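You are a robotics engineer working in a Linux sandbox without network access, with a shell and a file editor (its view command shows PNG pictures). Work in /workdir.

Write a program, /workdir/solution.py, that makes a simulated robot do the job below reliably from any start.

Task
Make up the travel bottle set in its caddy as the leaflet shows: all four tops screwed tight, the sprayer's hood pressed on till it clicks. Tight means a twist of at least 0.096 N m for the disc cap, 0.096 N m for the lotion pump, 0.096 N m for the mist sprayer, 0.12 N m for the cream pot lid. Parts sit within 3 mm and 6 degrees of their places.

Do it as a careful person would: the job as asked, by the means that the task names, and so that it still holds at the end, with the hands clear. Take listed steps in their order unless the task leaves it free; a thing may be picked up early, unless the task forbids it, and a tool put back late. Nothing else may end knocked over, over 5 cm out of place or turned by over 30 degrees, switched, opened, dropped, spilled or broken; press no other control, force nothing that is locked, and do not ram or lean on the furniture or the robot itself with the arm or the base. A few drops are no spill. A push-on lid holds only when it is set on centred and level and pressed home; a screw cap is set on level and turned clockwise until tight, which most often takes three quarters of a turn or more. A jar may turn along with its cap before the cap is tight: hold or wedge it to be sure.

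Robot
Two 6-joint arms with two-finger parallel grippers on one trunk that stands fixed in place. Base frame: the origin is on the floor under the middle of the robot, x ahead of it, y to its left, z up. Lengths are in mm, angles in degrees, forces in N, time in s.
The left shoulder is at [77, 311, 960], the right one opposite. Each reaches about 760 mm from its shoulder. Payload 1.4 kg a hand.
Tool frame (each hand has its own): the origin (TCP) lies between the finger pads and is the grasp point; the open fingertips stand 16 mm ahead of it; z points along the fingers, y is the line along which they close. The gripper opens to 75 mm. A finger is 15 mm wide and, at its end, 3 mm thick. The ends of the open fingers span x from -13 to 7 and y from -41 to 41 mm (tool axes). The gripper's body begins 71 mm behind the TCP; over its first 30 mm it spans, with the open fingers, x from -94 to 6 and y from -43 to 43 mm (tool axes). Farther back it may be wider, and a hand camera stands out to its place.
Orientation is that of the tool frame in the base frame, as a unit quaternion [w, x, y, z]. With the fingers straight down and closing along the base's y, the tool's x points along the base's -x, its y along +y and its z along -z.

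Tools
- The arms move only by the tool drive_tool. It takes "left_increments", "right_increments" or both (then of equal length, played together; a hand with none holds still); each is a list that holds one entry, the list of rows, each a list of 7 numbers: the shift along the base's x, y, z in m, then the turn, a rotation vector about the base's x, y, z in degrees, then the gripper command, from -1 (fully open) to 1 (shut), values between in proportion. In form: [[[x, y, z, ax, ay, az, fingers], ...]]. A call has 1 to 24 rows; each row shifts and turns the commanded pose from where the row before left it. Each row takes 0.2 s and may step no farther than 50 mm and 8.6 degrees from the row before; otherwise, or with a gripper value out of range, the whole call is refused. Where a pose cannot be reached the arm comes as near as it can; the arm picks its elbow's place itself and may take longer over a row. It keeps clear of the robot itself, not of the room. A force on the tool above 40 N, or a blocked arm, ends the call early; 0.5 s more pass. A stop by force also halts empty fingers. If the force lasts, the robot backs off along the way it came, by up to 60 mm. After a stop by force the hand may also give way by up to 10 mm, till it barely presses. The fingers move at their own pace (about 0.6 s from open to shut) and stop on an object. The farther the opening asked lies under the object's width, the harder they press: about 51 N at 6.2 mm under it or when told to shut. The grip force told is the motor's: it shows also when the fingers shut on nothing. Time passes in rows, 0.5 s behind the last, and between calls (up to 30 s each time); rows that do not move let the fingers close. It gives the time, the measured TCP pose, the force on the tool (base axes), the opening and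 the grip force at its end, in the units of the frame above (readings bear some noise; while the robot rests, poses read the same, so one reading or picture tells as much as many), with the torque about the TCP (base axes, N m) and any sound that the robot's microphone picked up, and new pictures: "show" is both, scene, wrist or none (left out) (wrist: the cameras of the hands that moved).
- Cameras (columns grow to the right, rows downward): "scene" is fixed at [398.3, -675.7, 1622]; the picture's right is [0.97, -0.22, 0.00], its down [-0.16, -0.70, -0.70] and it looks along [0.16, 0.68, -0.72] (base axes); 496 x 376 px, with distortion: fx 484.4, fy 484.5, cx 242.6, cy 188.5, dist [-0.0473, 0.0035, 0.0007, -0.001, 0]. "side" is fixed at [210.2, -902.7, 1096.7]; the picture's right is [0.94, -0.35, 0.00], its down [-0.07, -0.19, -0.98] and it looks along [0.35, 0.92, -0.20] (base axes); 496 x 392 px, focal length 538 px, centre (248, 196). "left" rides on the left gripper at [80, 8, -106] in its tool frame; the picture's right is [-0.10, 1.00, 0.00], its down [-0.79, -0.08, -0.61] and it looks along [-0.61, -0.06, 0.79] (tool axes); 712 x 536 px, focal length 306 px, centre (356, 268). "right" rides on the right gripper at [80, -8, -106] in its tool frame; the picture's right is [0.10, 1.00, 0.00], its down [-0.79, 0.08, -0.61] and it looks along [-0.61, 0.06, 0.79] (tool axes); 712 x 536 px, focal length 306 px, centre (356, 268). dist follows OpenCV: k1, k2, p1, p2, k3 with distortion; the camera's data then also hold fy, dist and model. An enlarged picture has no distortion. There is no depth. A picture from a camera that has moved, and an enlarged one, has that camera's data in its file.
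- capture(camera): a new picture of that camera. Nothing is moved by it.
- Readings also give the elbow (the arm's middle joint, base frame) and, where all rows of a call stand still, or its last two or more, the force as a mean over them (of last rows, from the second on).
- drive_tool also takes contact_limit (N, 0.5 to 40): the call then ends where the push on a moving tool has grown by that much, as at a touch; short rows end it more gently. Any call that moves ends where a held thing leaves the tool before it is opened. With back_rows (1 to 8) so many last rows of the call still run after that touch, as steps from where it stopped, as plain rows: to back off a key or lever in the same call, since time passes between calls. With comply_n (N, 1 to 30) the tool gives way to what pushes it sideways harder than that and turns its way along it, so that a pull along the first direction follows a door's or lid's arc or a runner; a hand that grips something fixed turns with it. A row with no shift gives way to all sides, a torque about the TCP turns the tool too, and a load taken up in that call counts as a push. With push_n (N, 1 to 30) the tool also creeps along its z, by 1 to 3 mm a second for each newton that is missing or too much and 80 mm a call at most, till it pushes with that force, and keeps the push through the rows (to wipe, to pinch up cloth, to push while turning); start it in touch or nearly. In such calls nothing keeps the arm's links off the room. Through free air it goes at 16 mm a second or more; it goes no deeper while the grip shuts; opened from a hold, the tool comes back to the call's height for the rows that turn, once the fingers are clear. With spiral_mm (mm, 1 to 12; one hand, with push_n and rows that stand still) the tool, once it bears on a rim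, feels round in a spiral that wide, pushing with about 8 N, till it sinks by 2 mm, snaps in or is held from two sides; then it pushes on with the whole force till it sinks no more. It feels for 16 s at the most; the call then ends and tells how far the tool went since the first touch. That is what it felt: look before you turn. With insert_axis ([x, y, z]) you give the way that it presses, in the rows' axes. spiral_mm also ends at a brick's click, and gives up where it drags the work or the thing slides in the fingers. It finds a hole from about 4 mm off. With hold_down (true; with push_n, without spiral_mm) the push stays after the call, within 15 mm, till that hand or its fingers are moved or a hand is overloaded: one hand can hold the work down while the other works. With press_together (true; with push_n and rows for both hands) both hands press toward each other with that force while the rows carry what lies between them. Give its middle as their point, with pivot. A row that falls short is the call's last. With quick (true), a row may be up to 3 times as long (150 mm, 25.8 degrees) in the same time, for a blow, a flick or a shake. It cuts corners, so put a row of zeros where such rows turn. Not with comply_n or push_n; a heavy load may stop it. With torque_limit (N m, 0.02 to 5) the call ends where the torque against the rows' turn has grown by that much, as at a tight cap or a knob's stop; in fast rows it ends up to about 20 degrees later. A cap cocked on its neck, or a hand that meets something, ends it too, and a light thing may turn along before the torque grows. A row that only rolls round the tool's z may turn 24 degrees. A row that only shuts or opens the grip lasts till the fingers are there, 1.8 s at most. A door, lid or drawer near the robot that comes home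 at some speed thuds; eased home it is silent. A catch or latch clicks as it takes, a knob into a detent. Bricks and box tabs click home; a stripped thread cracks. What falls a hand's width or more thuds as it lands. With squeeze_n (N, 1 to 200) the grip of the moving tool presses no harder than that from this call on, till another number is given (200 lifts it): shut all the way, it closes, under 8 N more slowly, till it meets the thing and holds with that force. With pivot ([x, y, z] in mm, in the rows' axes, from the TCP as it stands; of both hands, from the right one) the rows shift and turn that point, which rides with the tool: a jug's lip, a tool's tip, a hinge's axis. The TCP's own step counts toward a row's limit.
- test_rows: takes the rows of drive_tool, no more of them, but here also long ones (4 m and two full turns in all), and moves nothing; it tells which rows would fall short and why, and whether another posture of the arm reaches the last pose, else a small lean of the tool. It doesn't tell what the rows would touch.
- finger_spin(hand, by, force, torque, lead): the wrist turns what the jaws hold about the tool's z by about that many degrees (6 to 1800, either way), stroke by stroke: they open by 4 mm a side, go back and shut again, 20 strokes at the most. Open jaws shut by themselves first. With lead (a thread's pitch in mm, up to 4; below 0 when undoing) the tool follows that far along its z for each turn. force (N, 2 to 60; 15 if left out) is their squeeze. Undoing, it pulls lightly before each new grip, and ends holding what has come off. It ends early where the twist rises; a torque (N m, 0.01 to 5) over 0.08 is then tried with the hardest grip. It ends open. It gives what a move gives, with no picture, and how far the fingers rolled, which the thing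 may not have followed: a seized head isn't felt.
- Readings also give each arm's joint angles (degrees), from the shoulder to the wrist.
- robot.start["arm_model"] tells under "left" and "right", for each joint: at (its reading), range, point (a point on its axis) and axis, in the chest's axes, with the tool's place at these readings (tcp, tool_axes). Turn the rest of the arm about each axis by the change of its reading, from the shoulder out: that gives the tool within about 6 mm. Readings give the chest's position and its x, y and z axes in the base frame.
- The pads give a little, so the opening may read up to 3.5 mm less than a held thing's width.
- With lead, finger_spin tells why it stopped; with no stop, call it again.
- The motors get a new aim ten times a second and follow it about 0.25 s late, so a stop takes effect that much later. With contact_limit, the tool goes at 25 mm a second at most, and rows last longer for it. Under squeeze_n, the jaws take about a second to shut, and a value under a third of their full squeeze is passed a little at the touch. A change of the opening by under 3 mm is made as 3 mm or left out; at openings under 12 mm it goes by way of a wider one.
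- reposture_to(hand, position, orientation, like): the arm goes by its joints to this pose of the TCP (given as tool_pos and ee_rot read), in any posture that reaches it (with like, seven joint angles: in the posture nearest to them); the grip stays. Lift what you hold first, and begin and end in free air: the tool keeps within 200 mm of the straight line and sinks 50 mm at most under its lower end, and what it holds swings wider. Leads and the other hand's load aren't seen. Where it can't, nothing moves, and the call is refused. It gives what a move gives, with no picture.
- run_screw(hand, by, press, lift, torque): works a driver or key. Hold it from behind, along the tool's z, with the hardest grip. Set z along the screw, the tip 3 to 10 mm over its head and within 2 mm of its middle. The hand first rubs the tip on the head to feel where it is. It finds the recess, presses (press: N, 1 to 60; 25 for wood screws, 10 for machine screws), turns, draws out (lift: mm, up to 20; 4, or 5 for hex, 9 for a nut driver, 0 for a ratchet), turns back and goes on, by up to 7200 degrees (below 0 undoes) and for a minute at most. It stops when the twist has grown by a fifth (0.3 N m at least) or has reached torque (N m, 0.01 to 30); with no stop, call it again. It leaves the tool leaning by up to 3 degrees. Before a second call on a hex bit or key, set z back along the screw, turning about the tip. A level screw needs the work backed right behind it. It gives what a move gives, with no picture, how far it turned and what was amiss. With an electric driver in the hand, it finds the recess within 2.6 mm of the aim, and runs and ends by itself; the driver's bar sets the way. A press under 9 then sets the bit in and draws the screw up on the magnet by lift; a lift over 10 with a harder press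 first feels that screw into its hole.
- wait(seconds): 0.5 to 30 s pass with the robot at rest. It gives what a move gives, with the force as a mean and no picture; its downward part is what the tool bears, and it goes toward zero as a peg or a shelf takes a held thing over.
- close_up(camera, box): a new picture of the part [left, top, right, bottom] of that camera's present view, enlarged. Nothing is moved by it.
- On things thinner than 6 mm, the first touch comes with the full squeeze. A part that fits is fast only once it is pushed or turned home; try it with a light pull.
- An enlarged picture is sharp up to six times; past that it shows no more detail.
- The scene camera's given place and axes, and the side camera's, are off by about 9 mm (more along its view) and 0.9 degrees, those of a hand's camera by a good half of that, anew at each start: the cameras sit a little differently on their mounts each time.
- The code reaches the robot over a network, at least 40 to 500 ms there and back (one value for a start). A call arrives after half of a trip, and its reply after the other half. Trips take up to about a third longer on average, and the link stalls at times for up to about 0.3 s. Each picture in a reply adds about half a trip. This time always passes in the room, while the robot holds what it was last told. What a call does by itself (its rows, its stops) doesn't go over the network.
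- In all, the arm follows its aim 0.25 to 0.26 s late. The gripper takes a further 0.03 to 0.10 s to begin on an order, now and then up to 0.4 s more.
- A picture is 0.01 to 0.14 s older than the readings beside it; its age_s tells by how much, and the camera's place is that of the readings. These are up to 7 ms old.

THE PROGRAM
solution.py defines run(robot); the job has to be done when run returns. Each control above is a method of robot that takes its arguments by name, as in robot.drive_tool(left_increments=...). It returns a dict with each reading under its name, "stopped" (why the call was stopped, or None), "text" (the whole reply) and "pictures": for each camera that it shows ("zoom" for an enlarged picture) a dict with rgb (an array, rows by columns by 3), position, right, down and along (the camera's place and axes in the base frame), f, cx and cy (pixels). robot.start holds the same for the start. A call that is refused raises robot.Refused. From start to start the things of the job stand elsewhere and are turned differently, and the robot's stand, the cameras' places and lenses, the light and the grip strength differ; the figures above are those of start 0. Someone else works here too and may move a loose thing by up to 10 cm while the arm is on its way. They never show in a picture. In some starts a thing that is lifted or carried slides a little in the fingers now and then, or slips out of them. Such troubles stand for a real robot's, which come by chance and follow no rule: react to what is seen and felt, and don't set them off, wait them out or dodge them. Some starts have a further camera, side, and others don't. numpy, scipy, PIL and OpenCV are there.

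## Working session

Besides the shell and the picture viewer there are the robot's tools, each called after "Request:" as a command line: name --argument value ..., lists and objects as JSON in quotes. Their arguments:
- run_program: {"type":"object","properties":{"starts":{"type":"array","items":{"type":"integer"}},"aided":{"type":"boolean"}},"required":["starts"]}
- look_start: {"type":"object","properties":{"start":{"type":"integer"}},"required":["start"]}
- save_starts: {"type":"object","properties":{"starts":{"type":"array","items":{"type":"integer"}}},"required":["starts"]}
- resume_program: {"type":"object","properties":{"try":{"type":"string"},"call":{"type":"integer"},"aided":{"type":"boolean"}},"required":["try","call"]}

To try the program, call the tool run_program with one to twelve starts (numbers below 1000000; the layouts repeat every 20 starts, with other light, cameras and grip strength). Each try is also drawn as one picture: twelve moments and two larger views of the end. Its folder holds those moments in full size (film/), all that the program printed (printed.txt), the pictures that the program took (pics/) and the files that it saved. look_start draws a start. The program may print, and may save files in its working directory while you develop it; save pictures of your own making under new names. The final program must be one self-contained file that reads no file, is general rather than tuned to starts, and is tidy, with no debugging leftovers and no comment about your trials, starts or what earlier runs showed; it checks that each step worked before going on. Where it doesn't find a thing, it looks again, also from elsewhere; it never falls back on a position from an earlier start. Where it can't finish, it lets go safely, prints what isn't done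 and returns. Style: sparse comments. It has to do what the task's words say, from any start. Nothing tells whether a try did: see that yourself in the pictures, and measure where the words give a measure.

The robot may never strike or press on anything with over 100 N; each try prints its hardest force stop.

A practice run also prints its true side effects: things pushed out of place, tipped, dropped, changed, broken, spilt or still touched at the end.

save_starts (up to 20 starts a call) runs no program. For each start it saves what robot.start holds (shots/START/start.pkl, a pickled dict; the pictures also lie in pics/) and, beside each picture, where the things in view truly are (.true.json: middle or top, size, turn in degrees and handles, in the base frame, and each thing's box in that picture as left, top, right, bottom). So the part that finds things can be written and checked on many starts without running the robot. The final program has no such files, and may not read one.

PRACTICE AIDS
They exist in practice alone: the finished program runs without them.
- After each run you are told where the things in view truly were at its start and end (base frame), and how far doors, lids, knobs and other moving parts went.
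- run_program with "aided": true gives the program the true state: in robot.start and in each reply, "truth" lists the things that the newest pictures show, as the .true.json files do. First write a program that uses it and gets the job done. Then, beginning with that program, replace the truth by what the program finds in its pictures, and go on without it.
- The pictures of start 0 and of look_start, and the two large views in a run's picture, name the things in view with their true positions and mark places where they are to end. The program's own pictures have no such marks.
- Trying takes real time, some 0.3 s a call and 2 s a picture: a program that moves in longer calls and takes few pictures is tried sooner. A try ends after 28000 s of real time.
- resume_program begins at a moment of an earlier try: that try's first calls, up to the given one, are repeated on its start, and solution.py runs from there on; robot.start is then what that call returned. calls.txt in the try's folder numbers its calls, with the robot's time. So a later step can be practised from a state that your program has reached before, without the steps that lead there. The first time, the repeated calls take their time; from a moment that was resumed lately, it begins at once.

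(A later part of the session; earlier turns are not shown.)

```bash
cd /workdir; ls; wc -l src/*.py; cat runs/024_start38/log.txt | tail -120
```

```text
frames
pics
runs
shots
solution.py
src
start0
tools
  239 src/a_geo.py
  161 src/b_models.py
  434 src/c_vision.py
  220 src/d_arm.py
  153 src/e_scene.py
  182 src/f_motion.py
  357 src/g_handle.py
  244 src/h_job.py
 1990 total
      caddy est-true [ 0.8 -1.  -0.1] lean 0.0/0 yaw -1/-91.0 [748.0, 782.0]
      pump est-true [ 1.  -3.6 -1.1] lean 0.0/0 yaw -84/-174.0 [773.0, 871.0]
   height 78.9 yaw -81 caddy [652.8  103.32 739.97] 0.3
      closed pump 24.9 [ 0.48 -0.09  0.08 -0.08 -0.12  0.38]
   stroke pump 6 [-0.02  0.  ] base 0.04 24.9
#514 t=788 look left innov [ 0.18  0.24  0.19  0.05 -0.04  0.  ] all 0.88 board:0.95/22 caddy:0.86/394[-0.6  1.   0.   0.   0.  -0.1] pump:0.89/191[-0.7  0.6  0.2  0.1 -0.  -1.1] 0.8s
      caddy est-true [ 0.2  0.  -0.1] lean 0.1/0 yaw -1/-91.0 [748.0, 782.0]
      pump est-true [-0.7 -3.  -1. ] lean 0.1/0 yaw -91/-180.0 [773.0, 871.0]
   height 79.0 yaw -88 caddy [652.19 104.32 739.97] 0.2
      closed pump 24.6 [-0.63 -0.06 -0.39  0.17 -0.27  0.24]
   stroke pump 111 [-0.01  0.02 -0.02 -0.03  0.02 -0.01 -0.03  0.01 -0.01  0.02 -0.01] base 0.04 24.6
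#530 t=814 look left innov [ 0.08  0.28  0.07  0.01  0.03 -0.  ] all 0.89 board:0.95/20 caddy:0.86/427[-0.2  0.1  0.   0.  -0.   0. ] pump:0.89/188[-0.5  0.  -0.   0.  -0.   2.7] 0.7s
      caddy est-true [ 0.   0.1 -0.1] lean 0.1/0 yaw -1/-91.0 [748.0, 782.0]
      pump est-true [-4.1  1.  -1. ] lean 0.1/0 yaw 161/69.0 [772.0, 870.0]
   height 78.0 yaw 163 caddy [652.02 104.44 739.97] 0.2
      closed pump 24.9 [ 0.13 -0.66 -0.29 -0.18  0.03  0.07]
   stroke pump 102 [ 0.    0.02  0.01 -0.02 -0.01 -0.02  0.02  0.    0.02 -0.03] base 0.04 24.9
#546 t=840 look left innov [ 0.03  0.49 -0.65  0.09  0.08 -0.01] all 0.89 board:1.00/22 caddy:0.88/405[-0.1 -0.4  0.   0.  -0.  -0. ] pump:0.87/187[ 0.1 -0.5  0.1  0.   0.  -0.2] 1.0s
      caddy est-true [-0.  -0.3 -0.1] lean 0.1/0 yaw -1/-91.0 [748.0, 782.0]
      pump est-true [ 1.   2.5 -0.7] lean 0.1/0 yaw 58/-31.0 [771.0, 869.0]
   height 77.2 yaw 60 caddy [651.95 104.04 739.97] 0.2
      closed pump 24.9 [ 1.05 -0.09  4.85 -0.23 -0.77  0.29]
      lowered [ 1.35 -0.53  4.29 -0.25 -0.52  0.21]
#553 t=849 look left innov [ 0.21 -0.1   0.49 -0.01 -0.    0.  ] all 0.89 board:1.00/22 pump:0.88/188[ 0.5 -0.1 -0.   0.   0.   1.8] 0.9s
      pump est-true [ 1.5  3.4 -0.8] lean 0.1/0 yaw 60/-29.0 [771.0, 869.0]
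      closed pump 24.9 [-0.11  0.27 -0.16  0.26  0.06 -0.09]
   stroke pump 67.5 [ 0.02 -0.01 -0.02  0.    0.04  0.13  0.09  0.11  0.15  0.18  0.14  0.15  0.09  0.31  0.35] base 0.04 24.9
#573 t=875 look left innov [ 0.17 -0.53  0.37  0.08  0.02  0.05] all 0.89 board:0.62/8 caddy:0.87/466[ 0.2  1.  -0.   0.   0.  -1.1] pump:0.86/188[ 0.4  1.5  0.  -0.1 -0.   2.6] 1.3s
      caddy est-true [ 0.1  0.  -0.1] lean 0.1/0 yaw -2/-92.0 [748.0, 782.0]
      pump est-true [ 3.9 -0.  -1.3] lean 0.0/0 yaw -5/-93.0 [771.0, 868.0]
   height 76.7 yaw -0 caddy [652.06 105.31 739.97] -1.0
#576 t=879 look left innov [-0.07  0.09  0.07  0.06  0.    0.07] all 0.92 board:1.00/15 caddy:0.94/510[ 0.2 -0.2 -0.  -0.   0.   0.1] orange:0.98/83[ 0.1 -0.1 -0.   0.  -0.   0.2] pump:0.80/186[ 0.2 -0.2  0.1  0.   0.   3.7] 0.9s
      caddy est-true [ 0.3 -0.2 -0.1] lean 0.1/0 yaw -2/-92.0 [748.0, 782.0]
      orange est-true [ 0.1 -0.3  0.4] lean 0.1/0 yaw -4/-94.0 [754.0, 843.0]
      pump est-true [ 4.1 -0.3 -1.2] lean 0.1/0 yaw -1/-93.0 [771.0, 868.0]
TIGHT pump 1 726.5 height 76.8 caddy [652.26 105.11 739.97] -0.9027498021513713
STATE pump call 576
PLAN sprayer right (np.int64(16), 76) blue [ 0.   0.  82.8]
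#580 t=893 look right innov [-1.4   2.33  5.18  0.72 -0.09  0.8 ] all 0.84 board:0.89/9 block:0.80/152[-0.5  1.7  0.   0.   0.  -1. ] sprayer:0.70/181[-1.6 -1.   0.  -0.   0.  -1. ] 2.8s
      sprayer est-true [-1.5 -0.5 -0.6] lean 0.0/0 yaw -6/-90.0 [754.0, 851.0]
#582 t=896 look right innov [-0.79 -0.03  0.79 -0.01 -0.03 -0.28] all 0.82 board:1.00/35 block:0.50/137 hood:0.13/70 sprayer:0.90/109[-0.6 -0.2  0.  -0.   0.  -0.1] 0.8s
      sprayer est-true [-2.1 -0.7 -0.6] lean 0.0/0 yaw -6/-90.0 [754.0, 851.0]
#584 t=898 look right innov [-0.17 -0.09  1.13  0.   -0.04 -0.01] all 0.85 board:0.75/16 sprayer:0.93/92[ 0.8  0.3  0.   0.  -0.  -0. ] 0.8s
      sprayer est-true [-1.2 -0.4 -0.6] lean 0.0/0 yaw -6/-90.0 [754.0, 851.0]
      closed sprayer 24.9 [-0.03  0.75 -1.33  0.04 -0.01  0.04]
#588 t=905 look right innov [-0.19  0.28 -0.27  0.06  0.14  0.03] all 0.81 caddy:0.00/1 sprayer:0.85/195[ 0.   0.3 -0.3  0.1 -0.2  0. ] 0.8s
      sprayer est-true [-0.4 -1.2 -0.5] lean 0.4/0 yaw -6/-90.0 [826.0, 923.0]
      hold sprayer 0.7 0 match 0.85 -> 0.84 0 [ 0.15 -0.04  0.    0.09 -0.45 -0.02]
      hold sprayer 6 0 match 0.85 -> 0.80 -0.15 [-0.22 -0.16 -0.23  0.39 -1.53 -0.1 ]
      taken sprayer [ 0.15 -0.04  0.    0.09 -0.45 -0.02]
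#590 t=911 look right innov [ 0.65 -0.44 -0.57 -0.18 -0.04 -0.02] all 0.82 sprayer:0.92/195[ 0.6 -0.5 -0.6 -0.1 -0.1 -0. ] 2.0s
      caddy est-true [-0.   0.  -0.1] lean 0.1/0 yaw -2/-92.0 [748.0, 782.0]
      blue est-true [-0.3  0.   0.3] lean 0.1/0 yaw -2/-92.0 [754.0, 843.0]
      sprayer est-true [ 0.5  1.5 -1.6] lean 1.0/1 yaw 26/-58.0 [861.0, 958.0]
#593 t=915 look right innov [-0.18 -0.41 -0.23 -0.05  0.04  0.  ] all 0.85 blue:0.80/98[ 0.3  0.2  0.  -0.   0.  -0. ] sprayer:0.84/196[-0.5 -0.8 -0.5 -0.4  0.3  0. ] 0.9s
      caddy est-true [-0.   0.  -0.1] lean 0.1/0 yaw -2/-92.0 [748.0, 782.0]
      blue est-true [-0.1  0.2  0.4] lean 0.1/0 yaw -2/-92.0 [754.0, 843.0]
      sprayer est-true [ 0.1  2.1 -1.4] lean 1.2/1 yaw 26/-58.0 [843.0, 941.0]
#600 t=924 look right innov [ 0.32 -1.06  0.56 -0.1  -0.03 -0.02] all 0.85 board:1.00/14 caddy:0.85/180[-0.9  1.5 -0.  -0.  -0.   0.6] blue:0.76/175[-0.2  1.9 -0.  -0.   0.   1. ] sprayer:0.91/148[ 0.8 -0.5  0.9  0.3 -0.4 -0. ] 1.0s
      caddy est-true [-0.9  1.5 -0.1] lean 0.1/0 yaw -2/-92.0 [748.0, 782.0]
      blue est-true [-0.2  2.1  0.3] lean 0.1/0 yaw -1/-92.0 [754.0, 843.0]
      sprayer est-true [-0.5  2.3 -0.8] lean 0.4/0 yaw 26/-58.0 [799.0, 896.0]
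      sink 16.7 aim 13.2 [ 0.29  0.47  0.    0.27 -0.38  0.05] 0
      sink 9.8 aim 9.2 [-0.32 -0.04  0.    0.13 -0.28  0.02] 0
      sink 5.4 aim 5.2 [-0.36 -0.06  0.    0.02  0.12 -0.01] 0
      sink 2.5 aim 1.2 [ 0.55  0.26  0.   -0.13 -0.12  0.07] 0
      sink -0.8 aim -2.8 [ 0.55  0.18 -0.   -0.02 -0.17  0.01] 0
      sink -1.1 aim -6.8 [ 1.36  0.61 -0.    0.11 -0.39 -0.02] 0
      sink -1.3 aim -1.1 [ 0.34  0.03 -0.    0.18 -0.36 -0.06] 2
      sink -1.8 aim -1.3 [ 0.1  -0.31 -0.   -0.09 -0.03 -0.06] 3.5
  #613 drive_tool stopped: stopped in row 3 (right hand): the arm was blocked; the commanded pose is now the measured one {'stopped in row 3 (right hand)': 'the arm was blocked; the commanded pose is now the measured one'}
TROUBLE ['sprayer'] the right arm was stopped on its way down
#619 t=952 look right innov [-0.14  1.06  0.61 -0.22  0.05  0.58] all 0.82 board:0.78/185 sprayer:0.74/196[-0.3  1.1  0.6 -0.  -0.   0.4] 3.0s
      sprayer est-true [-0.1 -0.4  0.9] lean 62.2/63 yaw -2/-78.0 [923.0, 996.0]
#621 t=956 look right innov [-0.54 -2.45 -0.98 -0.   -0.13 -0.22] all 0.77 board:0.87/120 blue:0.40/205 lid:0.23/88 sprayer:0.69/196[-0.6 -2.5 -0.9 -0.1 -0.1 -0.2] 1.3s
      sprayer est-true [ 1.1 -0.4  1.2] lean 57.5/58 yaw -2/-80.0 [886.0, 964.0]
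      poor look 0.36
#625 t=960 look right innov [ 6.81  4.66 11.57  1.34 -1.56 -0.39] all 0.78 board:0.84/85 blue:0.24/173 sprayer:0.67/196[ 7.4  5.1 11.5  1.3 -1.7 -0.4] 3.2s
      sprayer est-true [-0.7  0.1 -0.3] lean 44.5/45 yaw -27/-107.0 [890.0, 981.0]
#628 t=970 look left innov [ 0.04  0.27 -0.3  -0.01  0.04 -0.08] all 0.76 board:0.99/198 blue:0.42/175 3.7s
#630 t=975 look left innov [0.05 0.25 0.15 0.03 0.08 0.2 ] all 0.82 board:1.00/124 blue:0.47/208 0.9s
#632 t=978 look left innov [-0.12 -0.43  0.04 -0.14 -0.08  0.02] all 0.81 board:1.00/93 blue:0.39/184 0.9s
   review caddy 0.43/5.7 0.77/3256 block 0.66/5.0 0.92/812 green -0.05/5.4 0.98/527 orange -0.00/4.4 0.95/421 blue -0.93/4.8 0.41/945 pot 0.28/4.7 0.72/1034 disc 0.25/4.4 0.93/385 lid 0.58/6.5 0.85/889 hood 0.97/6.0 0.79/932 pump 0.55/3.7 0.89/632
   search blue -0.32 [ 391. -137.   -8.]
   review caddy 0.44/5.7 0.76/3484 block 0.66/5.0 0.91/811 green -0.05/5.4 0.97/526 orange -0.00/4.5 0.96/422 pot 0.28/4.7 0.77/1051 disc 0.25/4.4 0.93/385 lid 0.57/6.5 0.85/890 hood 0.97/6.0 0.79/932 pump 0.55/3.7 0.89/641
#634 t=990 look left innov [ 0.3  -0.15  0.15 -0.    0.03 -0.1 ] all 0.87 board:1.00/189 1.2s
#636 t=994 look left innov [ 0.04  0.38  0.2  -0.08  0.   -0.  ] all 0.79 board:1.00/166 sprayer:0.49/218 0.9s
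#638 t=997 look left innov [-0.22 -0.26  0.56  0.03 -0.01 -0.03] all 0.92 board:1.00/44 0.9s
#641 t=1008 look right innov [-0.5  -0.06 -0.02  0.01  0.08 -0.15] all 0.89 board:1.00/159 sprayer:0.69/196[-0.6  0.  -0.2  0.1 -0.4 -0.3] 1.0s
      sprayer est-true [-0.1 -1.  -0.2] lean 55.7/56 yaw -23/-100.0 [901.0, 981.0]
#643 t=1012 look right innov [ 1.6  -0.03 -0.23 -0.01 -0.02 -0.22] all 0.70 board:0.88/151 pot:0.59/27 lid:0.16/176 hood:0.41/156 sprayer:0.64/196[ 1.5 -0.1 -0.3 -0.2  0.1 -0.2] 1.0s
      sprayer est-true [-0.7 -0.7 -0.5] lean 49.9/51 yaw 22/-56.0 [885.0, 971.0]
#645 t=1016 look right innov [-0.46 -1.09 -0.5   0.07  0.09 -0.19] all 0.76 board:0.96/24 pot:0.24/262 sprayer:0.62/196[-0.4 -1.1 -0.5  0.1 -0.  -0.2] 1.0s
      sprayer est-true [-0.3  0.3 -0.2] lean 35.6/36 yaw -7/-88.0 [888.0, 985.0]
   review caddy 0.44/10.9 0.79/6711 block 0.70/10.1 0.94/1623 green -0.05/10.5 0.96/1018 orange -0.00/8.5 0.95/816 pot 0.20/8.4 0.72/2102 disc 0.27/8.7 0.91/826 lid 0.48/10.9 0.81/1601 hood 0.82/11.0 0.77/1711 pump 0.55/7.3 0.91/1183
Traceback (most recent call last):
  File "solution.py", line 2050, in run
    try: f(Spy(robot))
         ~^^^^^^^^^^^^
  File "solution.py", line 1986, in run
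    job.work()
    ~~~~~~~~^^
  File "solution.py", line 1955, in work
    self.survey()
    ~~~~~~~~~~~^^
  File "solution.py", line 1385, in survey
    self.find_missing(views)
    ~~~~~~~~~~~~~~~~~^^^^^^^
  File "solution.py", line 1374, in find_missing
    if self.search(views, thing) and thing.name == 'pump':
       ~~~~~~~~~~~^^^^^^^^^^^^^^
  File "solution.py", line 1162, in search
    say('   search', thing.name, '%.2f' % best[0], apply(inv(self.board.T), best[1][:3, 3]) + (575, 25, 0))
                                                                            ~~~~~~~^^^^^^^
TypeError: 'NoneType' object is not subscriptable

PRINT , apply(inv(self.board.T), best[1][:3, 3]) + (575, 25, 0))
                                                                            ~~~~~~~^^^^^^^
TypeError: 'NoneType' object is not subscriptable
```

```bash
cd /workdir; cat src/h_job.py
```

```text
# ---------------------------------------------------------------- the job

class Thread(NamedTuple):
    flask: str
    start: float  # the top's height on the flask when it is set on
    depth: float
    tilt: float  # of the hand that turns it
    tight: float  # N m


THREADS = {'disc': Thread('green', 82.8, 6, 50, 0.096), 'pump': Thread('orange', 82.8, 6 + TUBE, 60, 0.096),
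           'sprayer': Thread('blue', 82.8, 6 + TUBE, 50, 0.096), 'lid': Thread('pot', 46.8, 4.5, 50, 0.12)}
PITCH, THREAD_LENGTH = 3.0, 6.0
HOOD_SET, HOOD_HOME = 18.4, 17.4  # heights on the sprayer
STEPS = ('green', 'orange', 'blue', 'pot', 'disc', 'pump', 'sprayer', 'hood', 'lid')


class Job(Handler):

    def __init__(self, robot):
        super().__init__(robot)
        self.holes = {}

    def seat(self, thing):
        """Puts a bottle or the pot into its pocket."""
        y, _, top = POCKETS[thing.name]
        if thing.parent is not self.caddy:
            spot = Spot(self.caddy, np.array([0, y, CADDY_FLOOR]), top - CADDY_FLOOR, 90)
            arm = self.bring(thing, spot)
            self.open(arm, thing)
            thing.seat(self.caddy, upright(spot.offset), SEATED)
            self.withdraw(arm)
            self.watch(arm, self.caddy, thing)

    def swing(self, top):
        """The arm, the tilt and the run of headings that give the longest stroke on the top."""
        best = (0, None)
        for tilt, arm in product(TILTS[:6], self.arms):
            run = []
            for heading in HEADINGS:
                clear = self.ease(arm, [self.hold_pose(top, heading, tilt)], GRIPS[top.name].opening) > 2
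                run = run + [heading] if clear else []
                best = max(best, (4 * len(run) - 2 * abs(tilt - THREADS[top.name].tilt), (arm, tilt, run)), key=first)
        if best[0] < 8:
            raise Trouble(f'no room to turn the {top.name}')
        return best[1]

    def stroke(self, arm, top, readings):
        """Turns the held top clockwise as far as the hand has room. Gives the angle, and whether it is tight.

        The twist is read against the usual reading of earlier strokes. It climbs steeply at the
        thread's end, and stays level above the least twist where the caddy turns along.
        """
        start, axis, least = arm.T, top.parent.place, THREADS[top.name].tight
        turned, twists, tight = 0, [0, 0], False

        def goal(angle):
            return shifted(turn_about(axis, -angle * UP) @ start, -PITCH * angle / 360 * UP)
        while not tight:
            steps = [1.5] if max(twists[-2:]) > 0.06 else [3] if len(twists) < 4 else [3, 6, 9, 12]
            angles = list(takewhile(lambda angle: self.ease(arm, [goal(angle)], GRIPS[top.name].opening) >= 0,
                                    np.add(turned, steps)))
            if not angles:
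                break
            turned, path = angles[-1], [goal(angle) for angle in angles[::-2][::-1]]
            if arm.follow(path, [downward(2)] * len(path)):
                raise Trouble(f'the {arm.name} arm was stopped while turning the {top.name}')
            twists.append(arm.twist - np.median(readings))
            if twists[-1] < 0.06:
                readings.append(arm.twist)
            lasting = min(twists[-16:]) > 0.06 and np.median(twists[-16:]) > least + 0.02
            tight = lasting or twists[-2] > least + 0.02 and twists[-1] > least + 0.09
        say('   stroke', top.name, turned, np.array(twists[2:]), 'base %.2f' % np.median(readings), arm.opening)
        self.open(arm, top)
        top.seat(top.parent, nudged(top.local, (0, 0, -PITCH * turned / 360, 0, 0, -turned)), THREADED)
        return turned, tight

    @staticmethod
    def circle(arm, top, goal):
        """Swings the open fingers round the top to the goal."""
        angle = heading_of(arm.T) - heading_of(goal)
        arm.glide([turn_about(top.place, a * UP) @ goal for a in np.linspace(angle, 0, 2 + int(abs(angle) / 5))[1:]])

    def gauge(self, arm, top):
        """Looks how the top stands on its thread. Gives its height."""
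        view = self.watch(arm, self.caddy, top)
        if top.name == 'pump':
            self.find_nozzle([view], 54)
        top.rest = upright(top.local[2, 3] * UP, yaw_of(top.local))
        say('   height %.1f' % top.local[2, 3], 'yaw %.0f' % yaw_of(top.local), 'caddy', self.caddy.place, '%.1f' % yaw_of(self.caddy.T))
        return top.local[2, 3]

    def regrip(self, top, arm, tilt, run):
        """Grips the top as early in the swing as a nozzle lets it."""
        def free(heading):
            return self.nozzle_gap(top, self.hold_pose(top, heading, tilt))
        for _ in range(3):
            roomy = [heading for heading in run[:0:-1] if arm.room(self.hold_pose(top, heading, tilt)) > 7]
            heading = max(roomy or run[:0:-1], key=free)
            self.circle(arm, top, self.hold_pose(top, heading, tilt))
            self.gauge(arm, top)
            if free(heading) > 1:
                return self.close_on(arm, top, heading, tilt, 40)
        raise Trouble(f'no grip on the {top.name}')

    def set_on(self, top):
        """Sets a top on its flask and gives it the first stroke."""
        thread = THREADS[top.name]
        flask = self.named[thread.flask]
        spot = Spot(flask, thread.start * UP, thread.depth)
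        facing = spot._replace(step=360)  # the thread has whole turns, so a nozzle ends up as it is set on
        if top.name == 'pump' and (top.parent in self.arms or self.plan(top, facing)):
            spot = facing
        arm = self.bring(top, spot)
        save_state(self, top.name + '_on')
        top.seat(flask, upright(thread.start * UP, yaw_of(inv(flask.T) @ top.T)), THREADED)
        arm.held, start = None, arm.T
        self.stroke(arm, top, [0.04] * 3)
        self.circle(arm, top, start)
        self.withdraw(arm)
        self.watch(arm, *top.line()[::-1])

    def screw(self, top):
        """Screws a top on, till it is tight and has sunk by the thread's length."""
        thread, readings, total, stops = THREADS[top.name], [0.04] * 3, 0, 0
        if top.parent is not self.named[thread.flask]:
            self.set_on(top)
        arm, tilt, run = self.swing(top)
        say('SWING', arm.name, tilt, run[0], run[-1])
        middle = run[len(run) // 2]
        self.approach(arm, top, middle, tilt)
        while stops < 3 and total < 1100:
            self.regrip(top, arm, tilt, run)
            turned, tight = self.stroke(arm, top, readings)
            total, stops = total + max(turned, 20), (stops + 1) * tight
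            if tight and self.gauge(arm, top) < thread.start - THREAD_LENGTH + 0.6:
                break
        self.circle(arm, top, self.hold_pose(top, middle, tilt))
        self.withdraw(arm)
        self.watch(arm, *top.line()[::-1])
        say('TIGHT', top.name, stops, total, 'height %.1f' % top.local[2, 3], 'caddy', self.caddy.place, yaw_of(self.caddy.T))
        if not stops or top.local[2, 3] > thread.start - 1.5:
            raise Trouble(f'the {top.name} does not screw down')

    def cover(self, hood):
        """Sets the hood on the sprayer and presses it home."""
        sprayer = self.named['sprayer']
        if hood.parent is not sprayer:
            arm = self.bring(hood, Spot(sprayer, HOOD_SET * UP, 36.2 - HOOD_SET))
            self.open(arm, hood)
            hood.seat(sprayer, upright(HOOD_SET * UP), PERCHED)
            self.withdraw(arm)
            self.watch(arm, self.caddy, hood)
            save_state(self, 'hood_on')
        self.press(hood)

    def press(self, hood):
        """Presses on the middle of the hood with the shut fingertips, harder each time, till it clicks."""
        def goal(height, heading, tilt):
            return grip_pose(hood.place, heading, tilt, hood.shape.corners[:, 2].max() + height, 0)

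        def merit(arm, heading, tilt):
            ease = self.ease(arm, [goal(height, heading, tilt) for height in (4, 20)], 0)
            bearing = np.degrees(np.arctan2(*(hood.place - arm.shoulder)[1::-1]))
            return min(ease, 4) - tilt / 3 - abs(heading - bearing) / 5 - 100 * (ease < 1)
        arm, *stance = best = max(product(self.arms, HEADINGS, range(30, 71, 4)), key=lambda choice: merit(*choice))
        if merit(*best) < -99:
            raise Trouble('the hood is out of reach')
        say('PRESS', arm.name, stance)
        self.make_way(arm)
        arm.fingers(0, 20)
        push = np.r_[0.08 * ahead(goal(0, *stance)) - UP, 0, 0, 0]
        for force in (19, 21, 23):
            self.travel(arm, goal(14, *stance))
            self.watch(arm, self.caddy, hood)
            say('   hood', hood.local[:3, 3], lean_of(hood.T))
            arm.settle(goal(4, *stance))
            reached = self.sink(arm, lambda height: goal(height, *stance), 3)
            say('   touch %.1f' % reached)
            if reached < -3.5:
                raise Trouble('the fingers do not feel the hood')
            touch = goal(reached - 0.5, *stance)
            forces = [*np.linspace(0, force, 10)[1:], *[force] * 4, *np.linspace(force, 0, 6)[1:]]
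            arm.follow([touch] * len(forces), [f * push for f in forces])
            clicked = 'snap' in arm.heard or 'click' in arm.heard
            say('   press', force, gap(arm.T, touch), arm.heard)
            arm.glide(between(arm.T, goal(14, *stance), 8))
            if clicked:
                hood.seat(hood.parent, upright(HOOD_HOME * UP), PERCHED)
                self.withdraw(arm)
                self.watch(arm, self.caddy, hood)
                say('HOOD', hood.local[:3, 3], lean_of(hood.T))
                return
        raise Trouble('the hood does not click')

    def undone(self):
        return [name for name in STEPS if not self.named[name].done]

    def work(self):
        """Does the steps in their order. It looks everything over at the start, after a trouble and at the end."""
        self.calibrate()
        troubles = []
        for _ in range(20):
            try:
                for arm in self.arms:
                    self.retreat(arm)
                self.survey()
                if not self.undone():
                    return
                for name in self.undone():
                    step = self.seat if name in POCKETS else self.screw if name in THREADS else self.cover
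                    step(self.named[name])
                    self.named[name].done = True
                    save_state(self, name)
            except Trouble as trouble:
                say('TROUBLE', self.undone()[:1], trouble)
                troubles.append(self.undone())
                for arm in self.arms:
                    arm.doubt()
                if troubles.count(self.undone()) > 5:
                    raise

    def stand_down(self):
        """Sets down whatever a hand holds, and takes the hands away."""
        for arm in self.arms if self.board.known else ():
            try:
                self.retreat(arm)
                if arm.held:
                    self.set_down(arm)
                self.park(arm)
            except Trouble as trouble:
                print(f'The {arm.name} hand is not clear: {trouble}.')


def run(robot):
    job = Job(robot)
    try:
        job.work()
    except (Trouble, robot.Refused) as trouble:
        print(f'Stopped: {trouble}.')
    job.stand_down()
    print('Not done: ' + ', '.join(job.undone()) + '.' if job.undone() else 'The set is made up.')
```

```bash
cd /workdir; cat src/g_handle.py
```

```text
# ---------------------------------------------------------------- taking, carrying and setting down

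class Grip(NamedTuple):
    height: float  # of the pads' corner, over the thing's origin
    past: float  # how far that corner reaches past the thing's axis
    width: float
    opening: float
    squeeze: float


GRIPS = {'green': Grip(42, 8, 34, 58, 30), 'orange': Grip(42, 8, 34, 58, 30), 'blue': Grip(42, 8, 34, 58, 30),
         'pot': Grip(27, 8, 42, 62, 30), 'disc': Grip(4, 2, 25.5, 46, 20), 'lid': Grip(4, 2, 42, 58, 20),
         'pump': Grip(4, 0, 26, 58, 20), 'sprayer': Grip(4, 2, 26, 46, 20), 'hood': Grip(9, 2, 26, 46, 12)}
TILTS = (50, 56, 44, 62, 38, 70, 30, 76, 20)
HEADINGS = np.arange(-112, 113, 4)
FLEX = 0.55  # mm by which the readings sink for each N that the hand bears


def downward(force):
    return np.array([0, 0, -force, 0, 0, 0.0])


class Spot(NamedTuple):
    """A place on a base. A thing has to come straight down to it by its depth, at a multiple of its step in yaw.

    With a drop, the thing is let go that high over the place, and may lean as it is let go.
    """
    base: Thing
    offset: np.ndarray
    depth: float
    step: float = 4
    drop: float = 0
    lean: float = 0

    def pose(self, yaw, height=0.0):
        return self.base.T @ upright(self.offset + height * UP, yaw)


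class Handler(Mover):

    def watch(self, arm, *things, least=0.45):
        """Looks, and makes sure that the things are where they are taken to be."""
        view = self.look(arm, *things)
        for thing in things:
            if thing.support > 60 and thing.match < 0.65:
                shown, share = view.share(thing)
                if share * (shown > 0.2) < (0.35 if thing.match < least else -0.6):
                    say('      share', thing.name, '%.2f %.2f match %.2f' % (shown, share, thing.match))
                    raise Trouble(f'the {thing.name} is not where it was')
        if view.match() < FAIR_MATCH:
            raise Trouble(f'the {arm.name} camera does not show what was expected')
        return view

    def hold_pose(self, thing, heading, tilt):
        grip = GRIPS[thing.name]
        if thing.period == 90:
            heading += wrap(yaw_of(thing.T) - heading, 90)
        return grip_pose(thing.place, heading, tilt, grip.height, grip.past)

    @staticmethod
    def nozzle_gap(thing, T):
        """By how much the fingers miss the pump's nozzle as they close; 4 mm are plenty."""
        if thing.name != 'pump':
            return 4
        fingers = np.vstack([solid.skin(2)[0] for solid in hand_solids(26)[:4:2]])
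        return min(4, thing.shape.solids[-1].distance(apply(inv(thing.T) @ T, fingers)).min())

    def pick(self, arm, thing, tilt, spot):
        """The best heading from which to take the thing to the spot at this tilt: (ease, heading)."""
        headings = wrap(yaw_of(thing.T), 90) + np.array([-90, 0, 90]) if thing.period == 90 else HEADINGS[::2]
        best, opening = (-1.0, 0), GRIPS[thing.name].opening
        stops = [thing.T, shifted(thing.T, (thing.depth + 12) * UP)]
        if spot.step == 360:
            headings, stops = HEADINGS, stops + [spot.pose(0), spot.pose(0, spot.depth + 12)]
        poses = [self.hold_pose(thing, heading, tilt) for heading in headings]
        eases = [self.ease(arm, [stop @ inv(thing.T) @ T for stop in stops], opening) for T in poses]
        for ease, heading, T in sorted(zip(eases, headings, poses), key=lambda r: abs(r[1]) / 100 - r[0]):
            if ease > best[0] + 1 and self.nozzle_gap(thing, T) > 3:
                best = max(best, (min(ease, self.access(arm, T, opening)[0]), heading), key=first)
        return best

    def landing(self, arm, thing, local, spot):
        """The best yaw for the thing, held like this, at the spot: (ease, yaw). Tops get room to turn clockwise."""
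        opening, best, was = GRIPS[thing.name].opening, (-1.0, 0), (thing.local, thing.parent)
        thing.parent = None
        for yaw in np.arange(0, 360, spot.step):
            thing.local = spot.pose(yaw, spot.drop)
            T = thing.local @ inv(local)
            if abs(heading_of(T)) < 115:
                ease = self.ease(arm, [T, shifted(T, (max(spot.depth - spot.drop, 0) + 12) * UP)], opening)
                bonus = 0.01 * heading_of(T) if spot.base in self.things[3:] else -0.01 * abs(heading_of(T))
                if ease >= 0 and min(ease, 8) + bonus > best[0]:
                    ease = min(ease, self.access(arm, T, opening)[0])
                    if ease >= 0:
                        best = max(best, (max(0, min(ease, 8) + bonus), yaw), key=first)
        thing.local, thing.parent = was
        return best

    def plan(self, thing, spot):
        """The arm, heading and tilt with which the thing can be taken to the spot, or None."""
        best = (-9, None)
        for tilt, arm in product(TILTS, self.arms):
            cost = abs(tilt - TILTS[0]) / 8
            ease, heading = self.pick(arm, thing, tilt, spot) if 8 - cost > best[0] else (-1, 0)
            if ease >= 0:
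                ease = min(ease, self.landing(arm, thing, inv(self.hold_pose(thing, heading, tilt)) @ thing.T, spot)[0])
            if ease >= 0:
                best = max(best, (min(ease, 8) - cost, (arm, heading, tilt)), key=first)
        return best[1]

    def free_spots(self, thing):
        """Spots on the front of the board with nothing near, the most open first."""
        others = np.vstack([apply(inv(self.board.T) @ t.T, t.shape.spots) for t in self.things[1:]
                            if t.known and thing not in t.line()])
        places = grid(range(-110, 1, 25), range(-200, 201, 25), (0,))
        room = np.array([np.linalg.norm(others[:, :2] - place[:2], axis=1).min() for place in places])
        merit = np.minimum(room, 75) - 0.1 * np.linalg.norm(places - (-70, 25, 0), axis=1)
        return [Spot(self.board, places[k], 0, 15) for k in np.argsort(-merit) if room[k] > 45][:14]

    def relay(self, thing, spot):
        """A free spot from which the thing can be taken to the spot, and the plan for getting it there."""
        for stop in self.free_spots(thing) if thing.name not in TUBED else ():
            was = thing.local, thing.parent
            thing.local, thing.parent = stop.pose(0), None
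            onward = self.plan(thing, spot)
            thing.local, thing.parent = was
            plan = onward and self.plan(thing, stop)
            if plan:
                return stop, plan
        raise Trouble(f'no way to bring the {thing.name} to its place')

    def approach(self, arm, thing, heading, tilt):
        """Brings the open fingers round the thing, looking at it on the way."""
        opening = GRIPS[thing.name].opening

        def stand():
            ease, T = self.access(arm, self.hold_pose(thing, heading, tilt), opening)
            if ease < -3:
                raise Trouble(f'no room to grip the {thing.name}')
            return T
        self.make_way(arm)
        arm.fingers(opening)
        above = self.raised(arm, stand(), thing.shape.corners[:, 2].max() + 10)
        self.travel(arm, above, straight=False)
        self.watch(arm, *thing.line()[::-1], least=0.45 if thing.parent else 0.6)
        if norm(gap(stand(), arm.T)) > 12:
            self.travel(arm, stand())
            self.watch(arm, thing)
        arm.glide(between(arm.T, self.hold_pose(thing, heading, tilt), 10, 3))
        self.watch(arm, thing)

    def close_on(self, arm, thing, heading, tilt, squeeze):
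        """Shuts the fingers on the thing, anew if the hand has strayed meanwhile."""
        for last in (False, False, True):
            goal = self.hold_pose(thing, heading, tilt)
            arm.settle(goal)
            arm.fingers(0, squeeze)
            if not self.grips(arm, thing):
                raise Trouble(f'the fingers did not close on the {thing.name}')
            say('      closed', thing.name, arm.opening, gap(arm.T, goal))
            if arm.T[2, 3] > goal[2, 3] + 3:
                arm.follow([goal])  # the thing may have come up with the hand
                say('      lowered', gap(arm.T, goal))
            if last or norm(gap(arm.T, goal)[:3]) < 4:
                return
            self.open(arm, thing)
            self.watch(arm, thing)

    @staticmethod
    def grips(arm, thing):
        return -4 < arm.opening - GRIPS[thing.name].width < 0.7

    @staticmethod
    def open(arm, thing):
        arm.relax()
        arm.fingers(GRIPS[thing.name].opening)
        arm.held = None

    def take(self, thing, arm, heading, tilt):
        """Grips the thing and lifts it free. The pads centre it and square it up."""
        self.approach(arm, thing, heading, tilt)
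        self.close_on(arm, thing, heading, tilt, GRIPS[thing.name].squeeze)
        if thing.parent is self.block:
            self.holes[thing] = Spot(self.block, thing.local[:3, 3], TUBE)
        local = inv(arm.T) @ thing.T
        axis = unit(local[:3, 2] * (1, 0, 1))
        level = np.c_[np.cross((0, 1, 0), axis), (0, 1, 0), axis]
        yaw = yaw_of(level.T @ local[:3, :3])
        yaw -= wrap(yaw, 90) * (thing.period == 90)
        thing.seat(arm, pose(local[:3, 3] * (1, 0, 1), level @ rot(UP * yaw)), GRIPPED)
        arm.held = thing
        arm.glide(between(arm.T, shifted(arm.T, (thing.depth + 12) * UP), 8))

    def check_hold(self, arm, *things, least=2.5, bumped=False):
        """Looks at the things and at what the hand holds. Gives whether that has slid in the fingers.

        A picture hardly tells a lean from a shift along the view, so a lean is believed more
        readily where the thing has also sunk in the fingers or has met something.
        """
        thing = arm.held
        if not self.grips(arm, thing):
            raise Trouble(f'the {thing.name} has slipped out of the fingers')
        view = self.watch(arm, *things)
        held, best = view.state(), (max(thing.match - 0.08 if thing.match > 0.8 else thing.match + 0.08, 0.6), thing.rest)
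        if thing.match > 0.8 and norm(thing.stray(thing.shape.middle)) < min(least, 2):
            return False
        for slack, turn in ((SHIFTED, 0), (SLIPPED, 0), (SLIPPED, 18), (SLIPPED, -18)):
            if not turn or best[0] < 0.8:
                thing.slack, thing.local = slack, turn_about(np.zeros(3), (0, turn, 0)) @ thing.rest
                view.snap(thing, 1.3)
                view.fit(arm.T, ())
                bonus = 0 if slack is SHIFTED else 0.02 if bumped or thing.stray()[2] < -1.5 else -0.15
                say('      hold', thing.name, slack[4], turn, 'match %.2f -> %.2f' % (held[1][self.things.index(thing)][1], thing.match), bonus, thing.stray(thing.shape.middle))
                if thing.support > 40:
                    best = max(best, (thing.match + bonus, thing.local), key=first)
                view.restore(held)
        thing.slack, thing.local = GRIPPED, best[1]
        if norm(thing.stray(thing.shape.middle)) < least:
            view.restore(held)
            return False
        say('SLID' if least else '      taken', thing.name, thing.stray(thing.shape.middle))
        thing.seat(arm, thing.local, GRIPPED)
        return True

    def sink(self, arm, goal, force, lowest=-9):
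        """Lowers the hand through goal(height) till it bears the force, and eases off. Gives the height reached."""
        def height():
            return arm.T[2, 3] - goal(0)[2, 3]
        aim, push = height(), 0
        while push < force and height() > lowest:
            before = height()
            if push or before - aim > 4:
                aim, push = before, max(push + 1.5, 2)
            else:
                aim -= 4
            if arm.follow([goal(aim)], [downward(push)]):
                raise Trouble(f'the {arm.name} arm was stopped on its way down')
            say('      sink %.1f aim %.1f' % (height(), aim), gap(arm.T, goal(height())), push)
            if push and before - height() > 2.5:
                aim, push = height(), 0
        reached = height() + FLEX * push
        arm.relax()
        return reached

    def deliver(self, arm, spot):
        """Lowers the held thing onto the spot. Gives False where it cannot get there as it is held."""
        thing = arm.held
        bases = [t for t in spot.base.line()[::-1] if t is not self.board]
        aims = [0, 0, 2, -2, 3.5, -3.5]  # a camera is least sure along its view, so later tries differ along it

        def hold():
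            return thing.local @ pose(R=rot(spot.lean * thing.local[1, :3]))

        def goal(height):
            T = spot.pose(yaw, height) @ inv(hold())
            return shifted(T, aims[0] * ahead(T))

        def stays_at(height):
            if norm(gap(goal(height), arm.T)) > 15:
                self.travel(arm, goal(height))
            else:
                arm.settle(goal(height), tries=2)
            return not self.check_hold(arm, *bases, bumped=attempt > 0)

        def lower():
            """Gives the height at which the thing has stuck, or about 0."""
            if thing.name in TUBED:
                arm.follow(between(arm.T, goal(spot.depth - 18), 4))
                if arm.T[2, 3] > goal(spot.depth - 9)[2, 3]:
                    return spot.depth
                arm.glide(between(arm.T, goal(max(spot.drop, 22)), 6))
                if not spot.drop and self.check_hold(arm, *bases, least=5):
                    return 22
                arm.settle(goal(max(spot.drop, 18)))
            if not spot.drop:
                return self.sink(arm, goal, 4)
            arm.settle(goal(spot.drop))
            return 0
        for attempt in range(10):
            ease, yaw = self.landing(arm, thing, hold(), spot)
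            if ease < 0:
                return False
            top = max(spot.depth, spot.drop)
            if stays_at(top + 12) and stays_at(top + 5):
                arm.settle(goal(top + 3))
                height = lower()
                say('   landed', thing.name, '%.1f' % height, aims[0])
                if not self.grips(arm, thing):
                    raise Trouble(f'the {thing.name} has slipped out of the fingers')
                if height < 2.8:
                    return True
                arm.glide(between(arm.T, shifted(arm.T, (spot.depth + 10 - height) * UP), 8))
                aims.append(aims.pop(0))
        raise Trouble(f'the {thing.name} does not go down into its place')

    def withdraw(self, arm):
        arm.glide(between(arm.T, self.access(arm, arm.T, arm.opening)[1], 10))

    def set_down(self, arm, *stops):
        """Stands the held thing on the board, or in its hole in the block, to be gripped anew."""
        thing = arm.held
        if thing.name in TUBED:
            spots = [self.holes[thing]._replace(step=step) for step in (thing.period, 4) if step]
            ways = [(drop, 0) for drop in (0, 8, 18, 30)]
        else:
            spots = [*stops, *self.free_spots(thing)]
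            leans = (0, 7, -7) if thing.shape.middle[2] > 30 else (0, 7, -7, 14, -14, 21, -21)
            ways = [(0, 0)] + [(4 + abs(lean) / 4, lean) for lean in leans]
        spot = next((spot for (drop, lean), spot in product(ways, spots)
                     if self.deliver(arm, spot._replace(drop=drop, lean=lean))), None)
        if spot is None:
            raise Trouble(f'no place to set the {thing.name} down')
        self.open(arm, thing)
        yaw = yaw_of(thing.T)
        if thing.name in TUBED:
            thing.put(upright(spot.pose(0)[:3, 3], yaw), self.block, STANDING, TUBE)
        else:
            thing.put(upright((*thing.place[:2], self.board.place[2]), yaw))
        self.withdraw(arm)
        self.watch(arm, thing)

    def bring(self, thing, spot):
        """Takes the thing, unless a hand has it, and lowers it onto the spot. Gives the arm, which still holds it."""
        for _ in range(6):
            arm, stop = thing.parent, spot
            if arm not in self.arms:
                plan = self.plan(thing, spot)
                if not plan:
                    stop, plan = self.relay(thing, spot)
                arm = plan[0]
                say('PLAN', thing.name, arm.name, plan[1:], stop.base.name, stop.offset)
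                self.take(thing, *plan)
                self.check_hold(arm, least=0)
            self.make_way(arm)
            if stop is spot and self.deliver(arm, spot):
                thing.depth = spot.depth
                return arm
            self.set_down(arm, *[stop] * (stop is not spot))
        raise Trouble(f'the {thing.name} could not be brought to its place')

    def retreat(self, arm):
        """Gets the hand, with what it still holds, up and out from among the things."""
        if arm.held and not self.grips(arm, arm.held):
            say('DROPPED', arm.held.name)
            arm.held.lose()
            arm.held = None
        arm.relax()
        if arm.held:
            lifts = [shifted(arm.T, lift * UP) for lift in range(0, 81, 10)]
            arm.glide(between(arm.T, next((T for T in lifts if self.clearance(arm, T) > 8), lifts[-1]), 8))
        elif self.clearance(arm, arm.T) < 15:
            if arm.grip == 0 and arm.opening > 5:
                arm.fingers(arm.opening + 18)
            self.withdraw(arm)
        self.travel(arm, self.raised(arm, arm.T, 130), straight=False)
```

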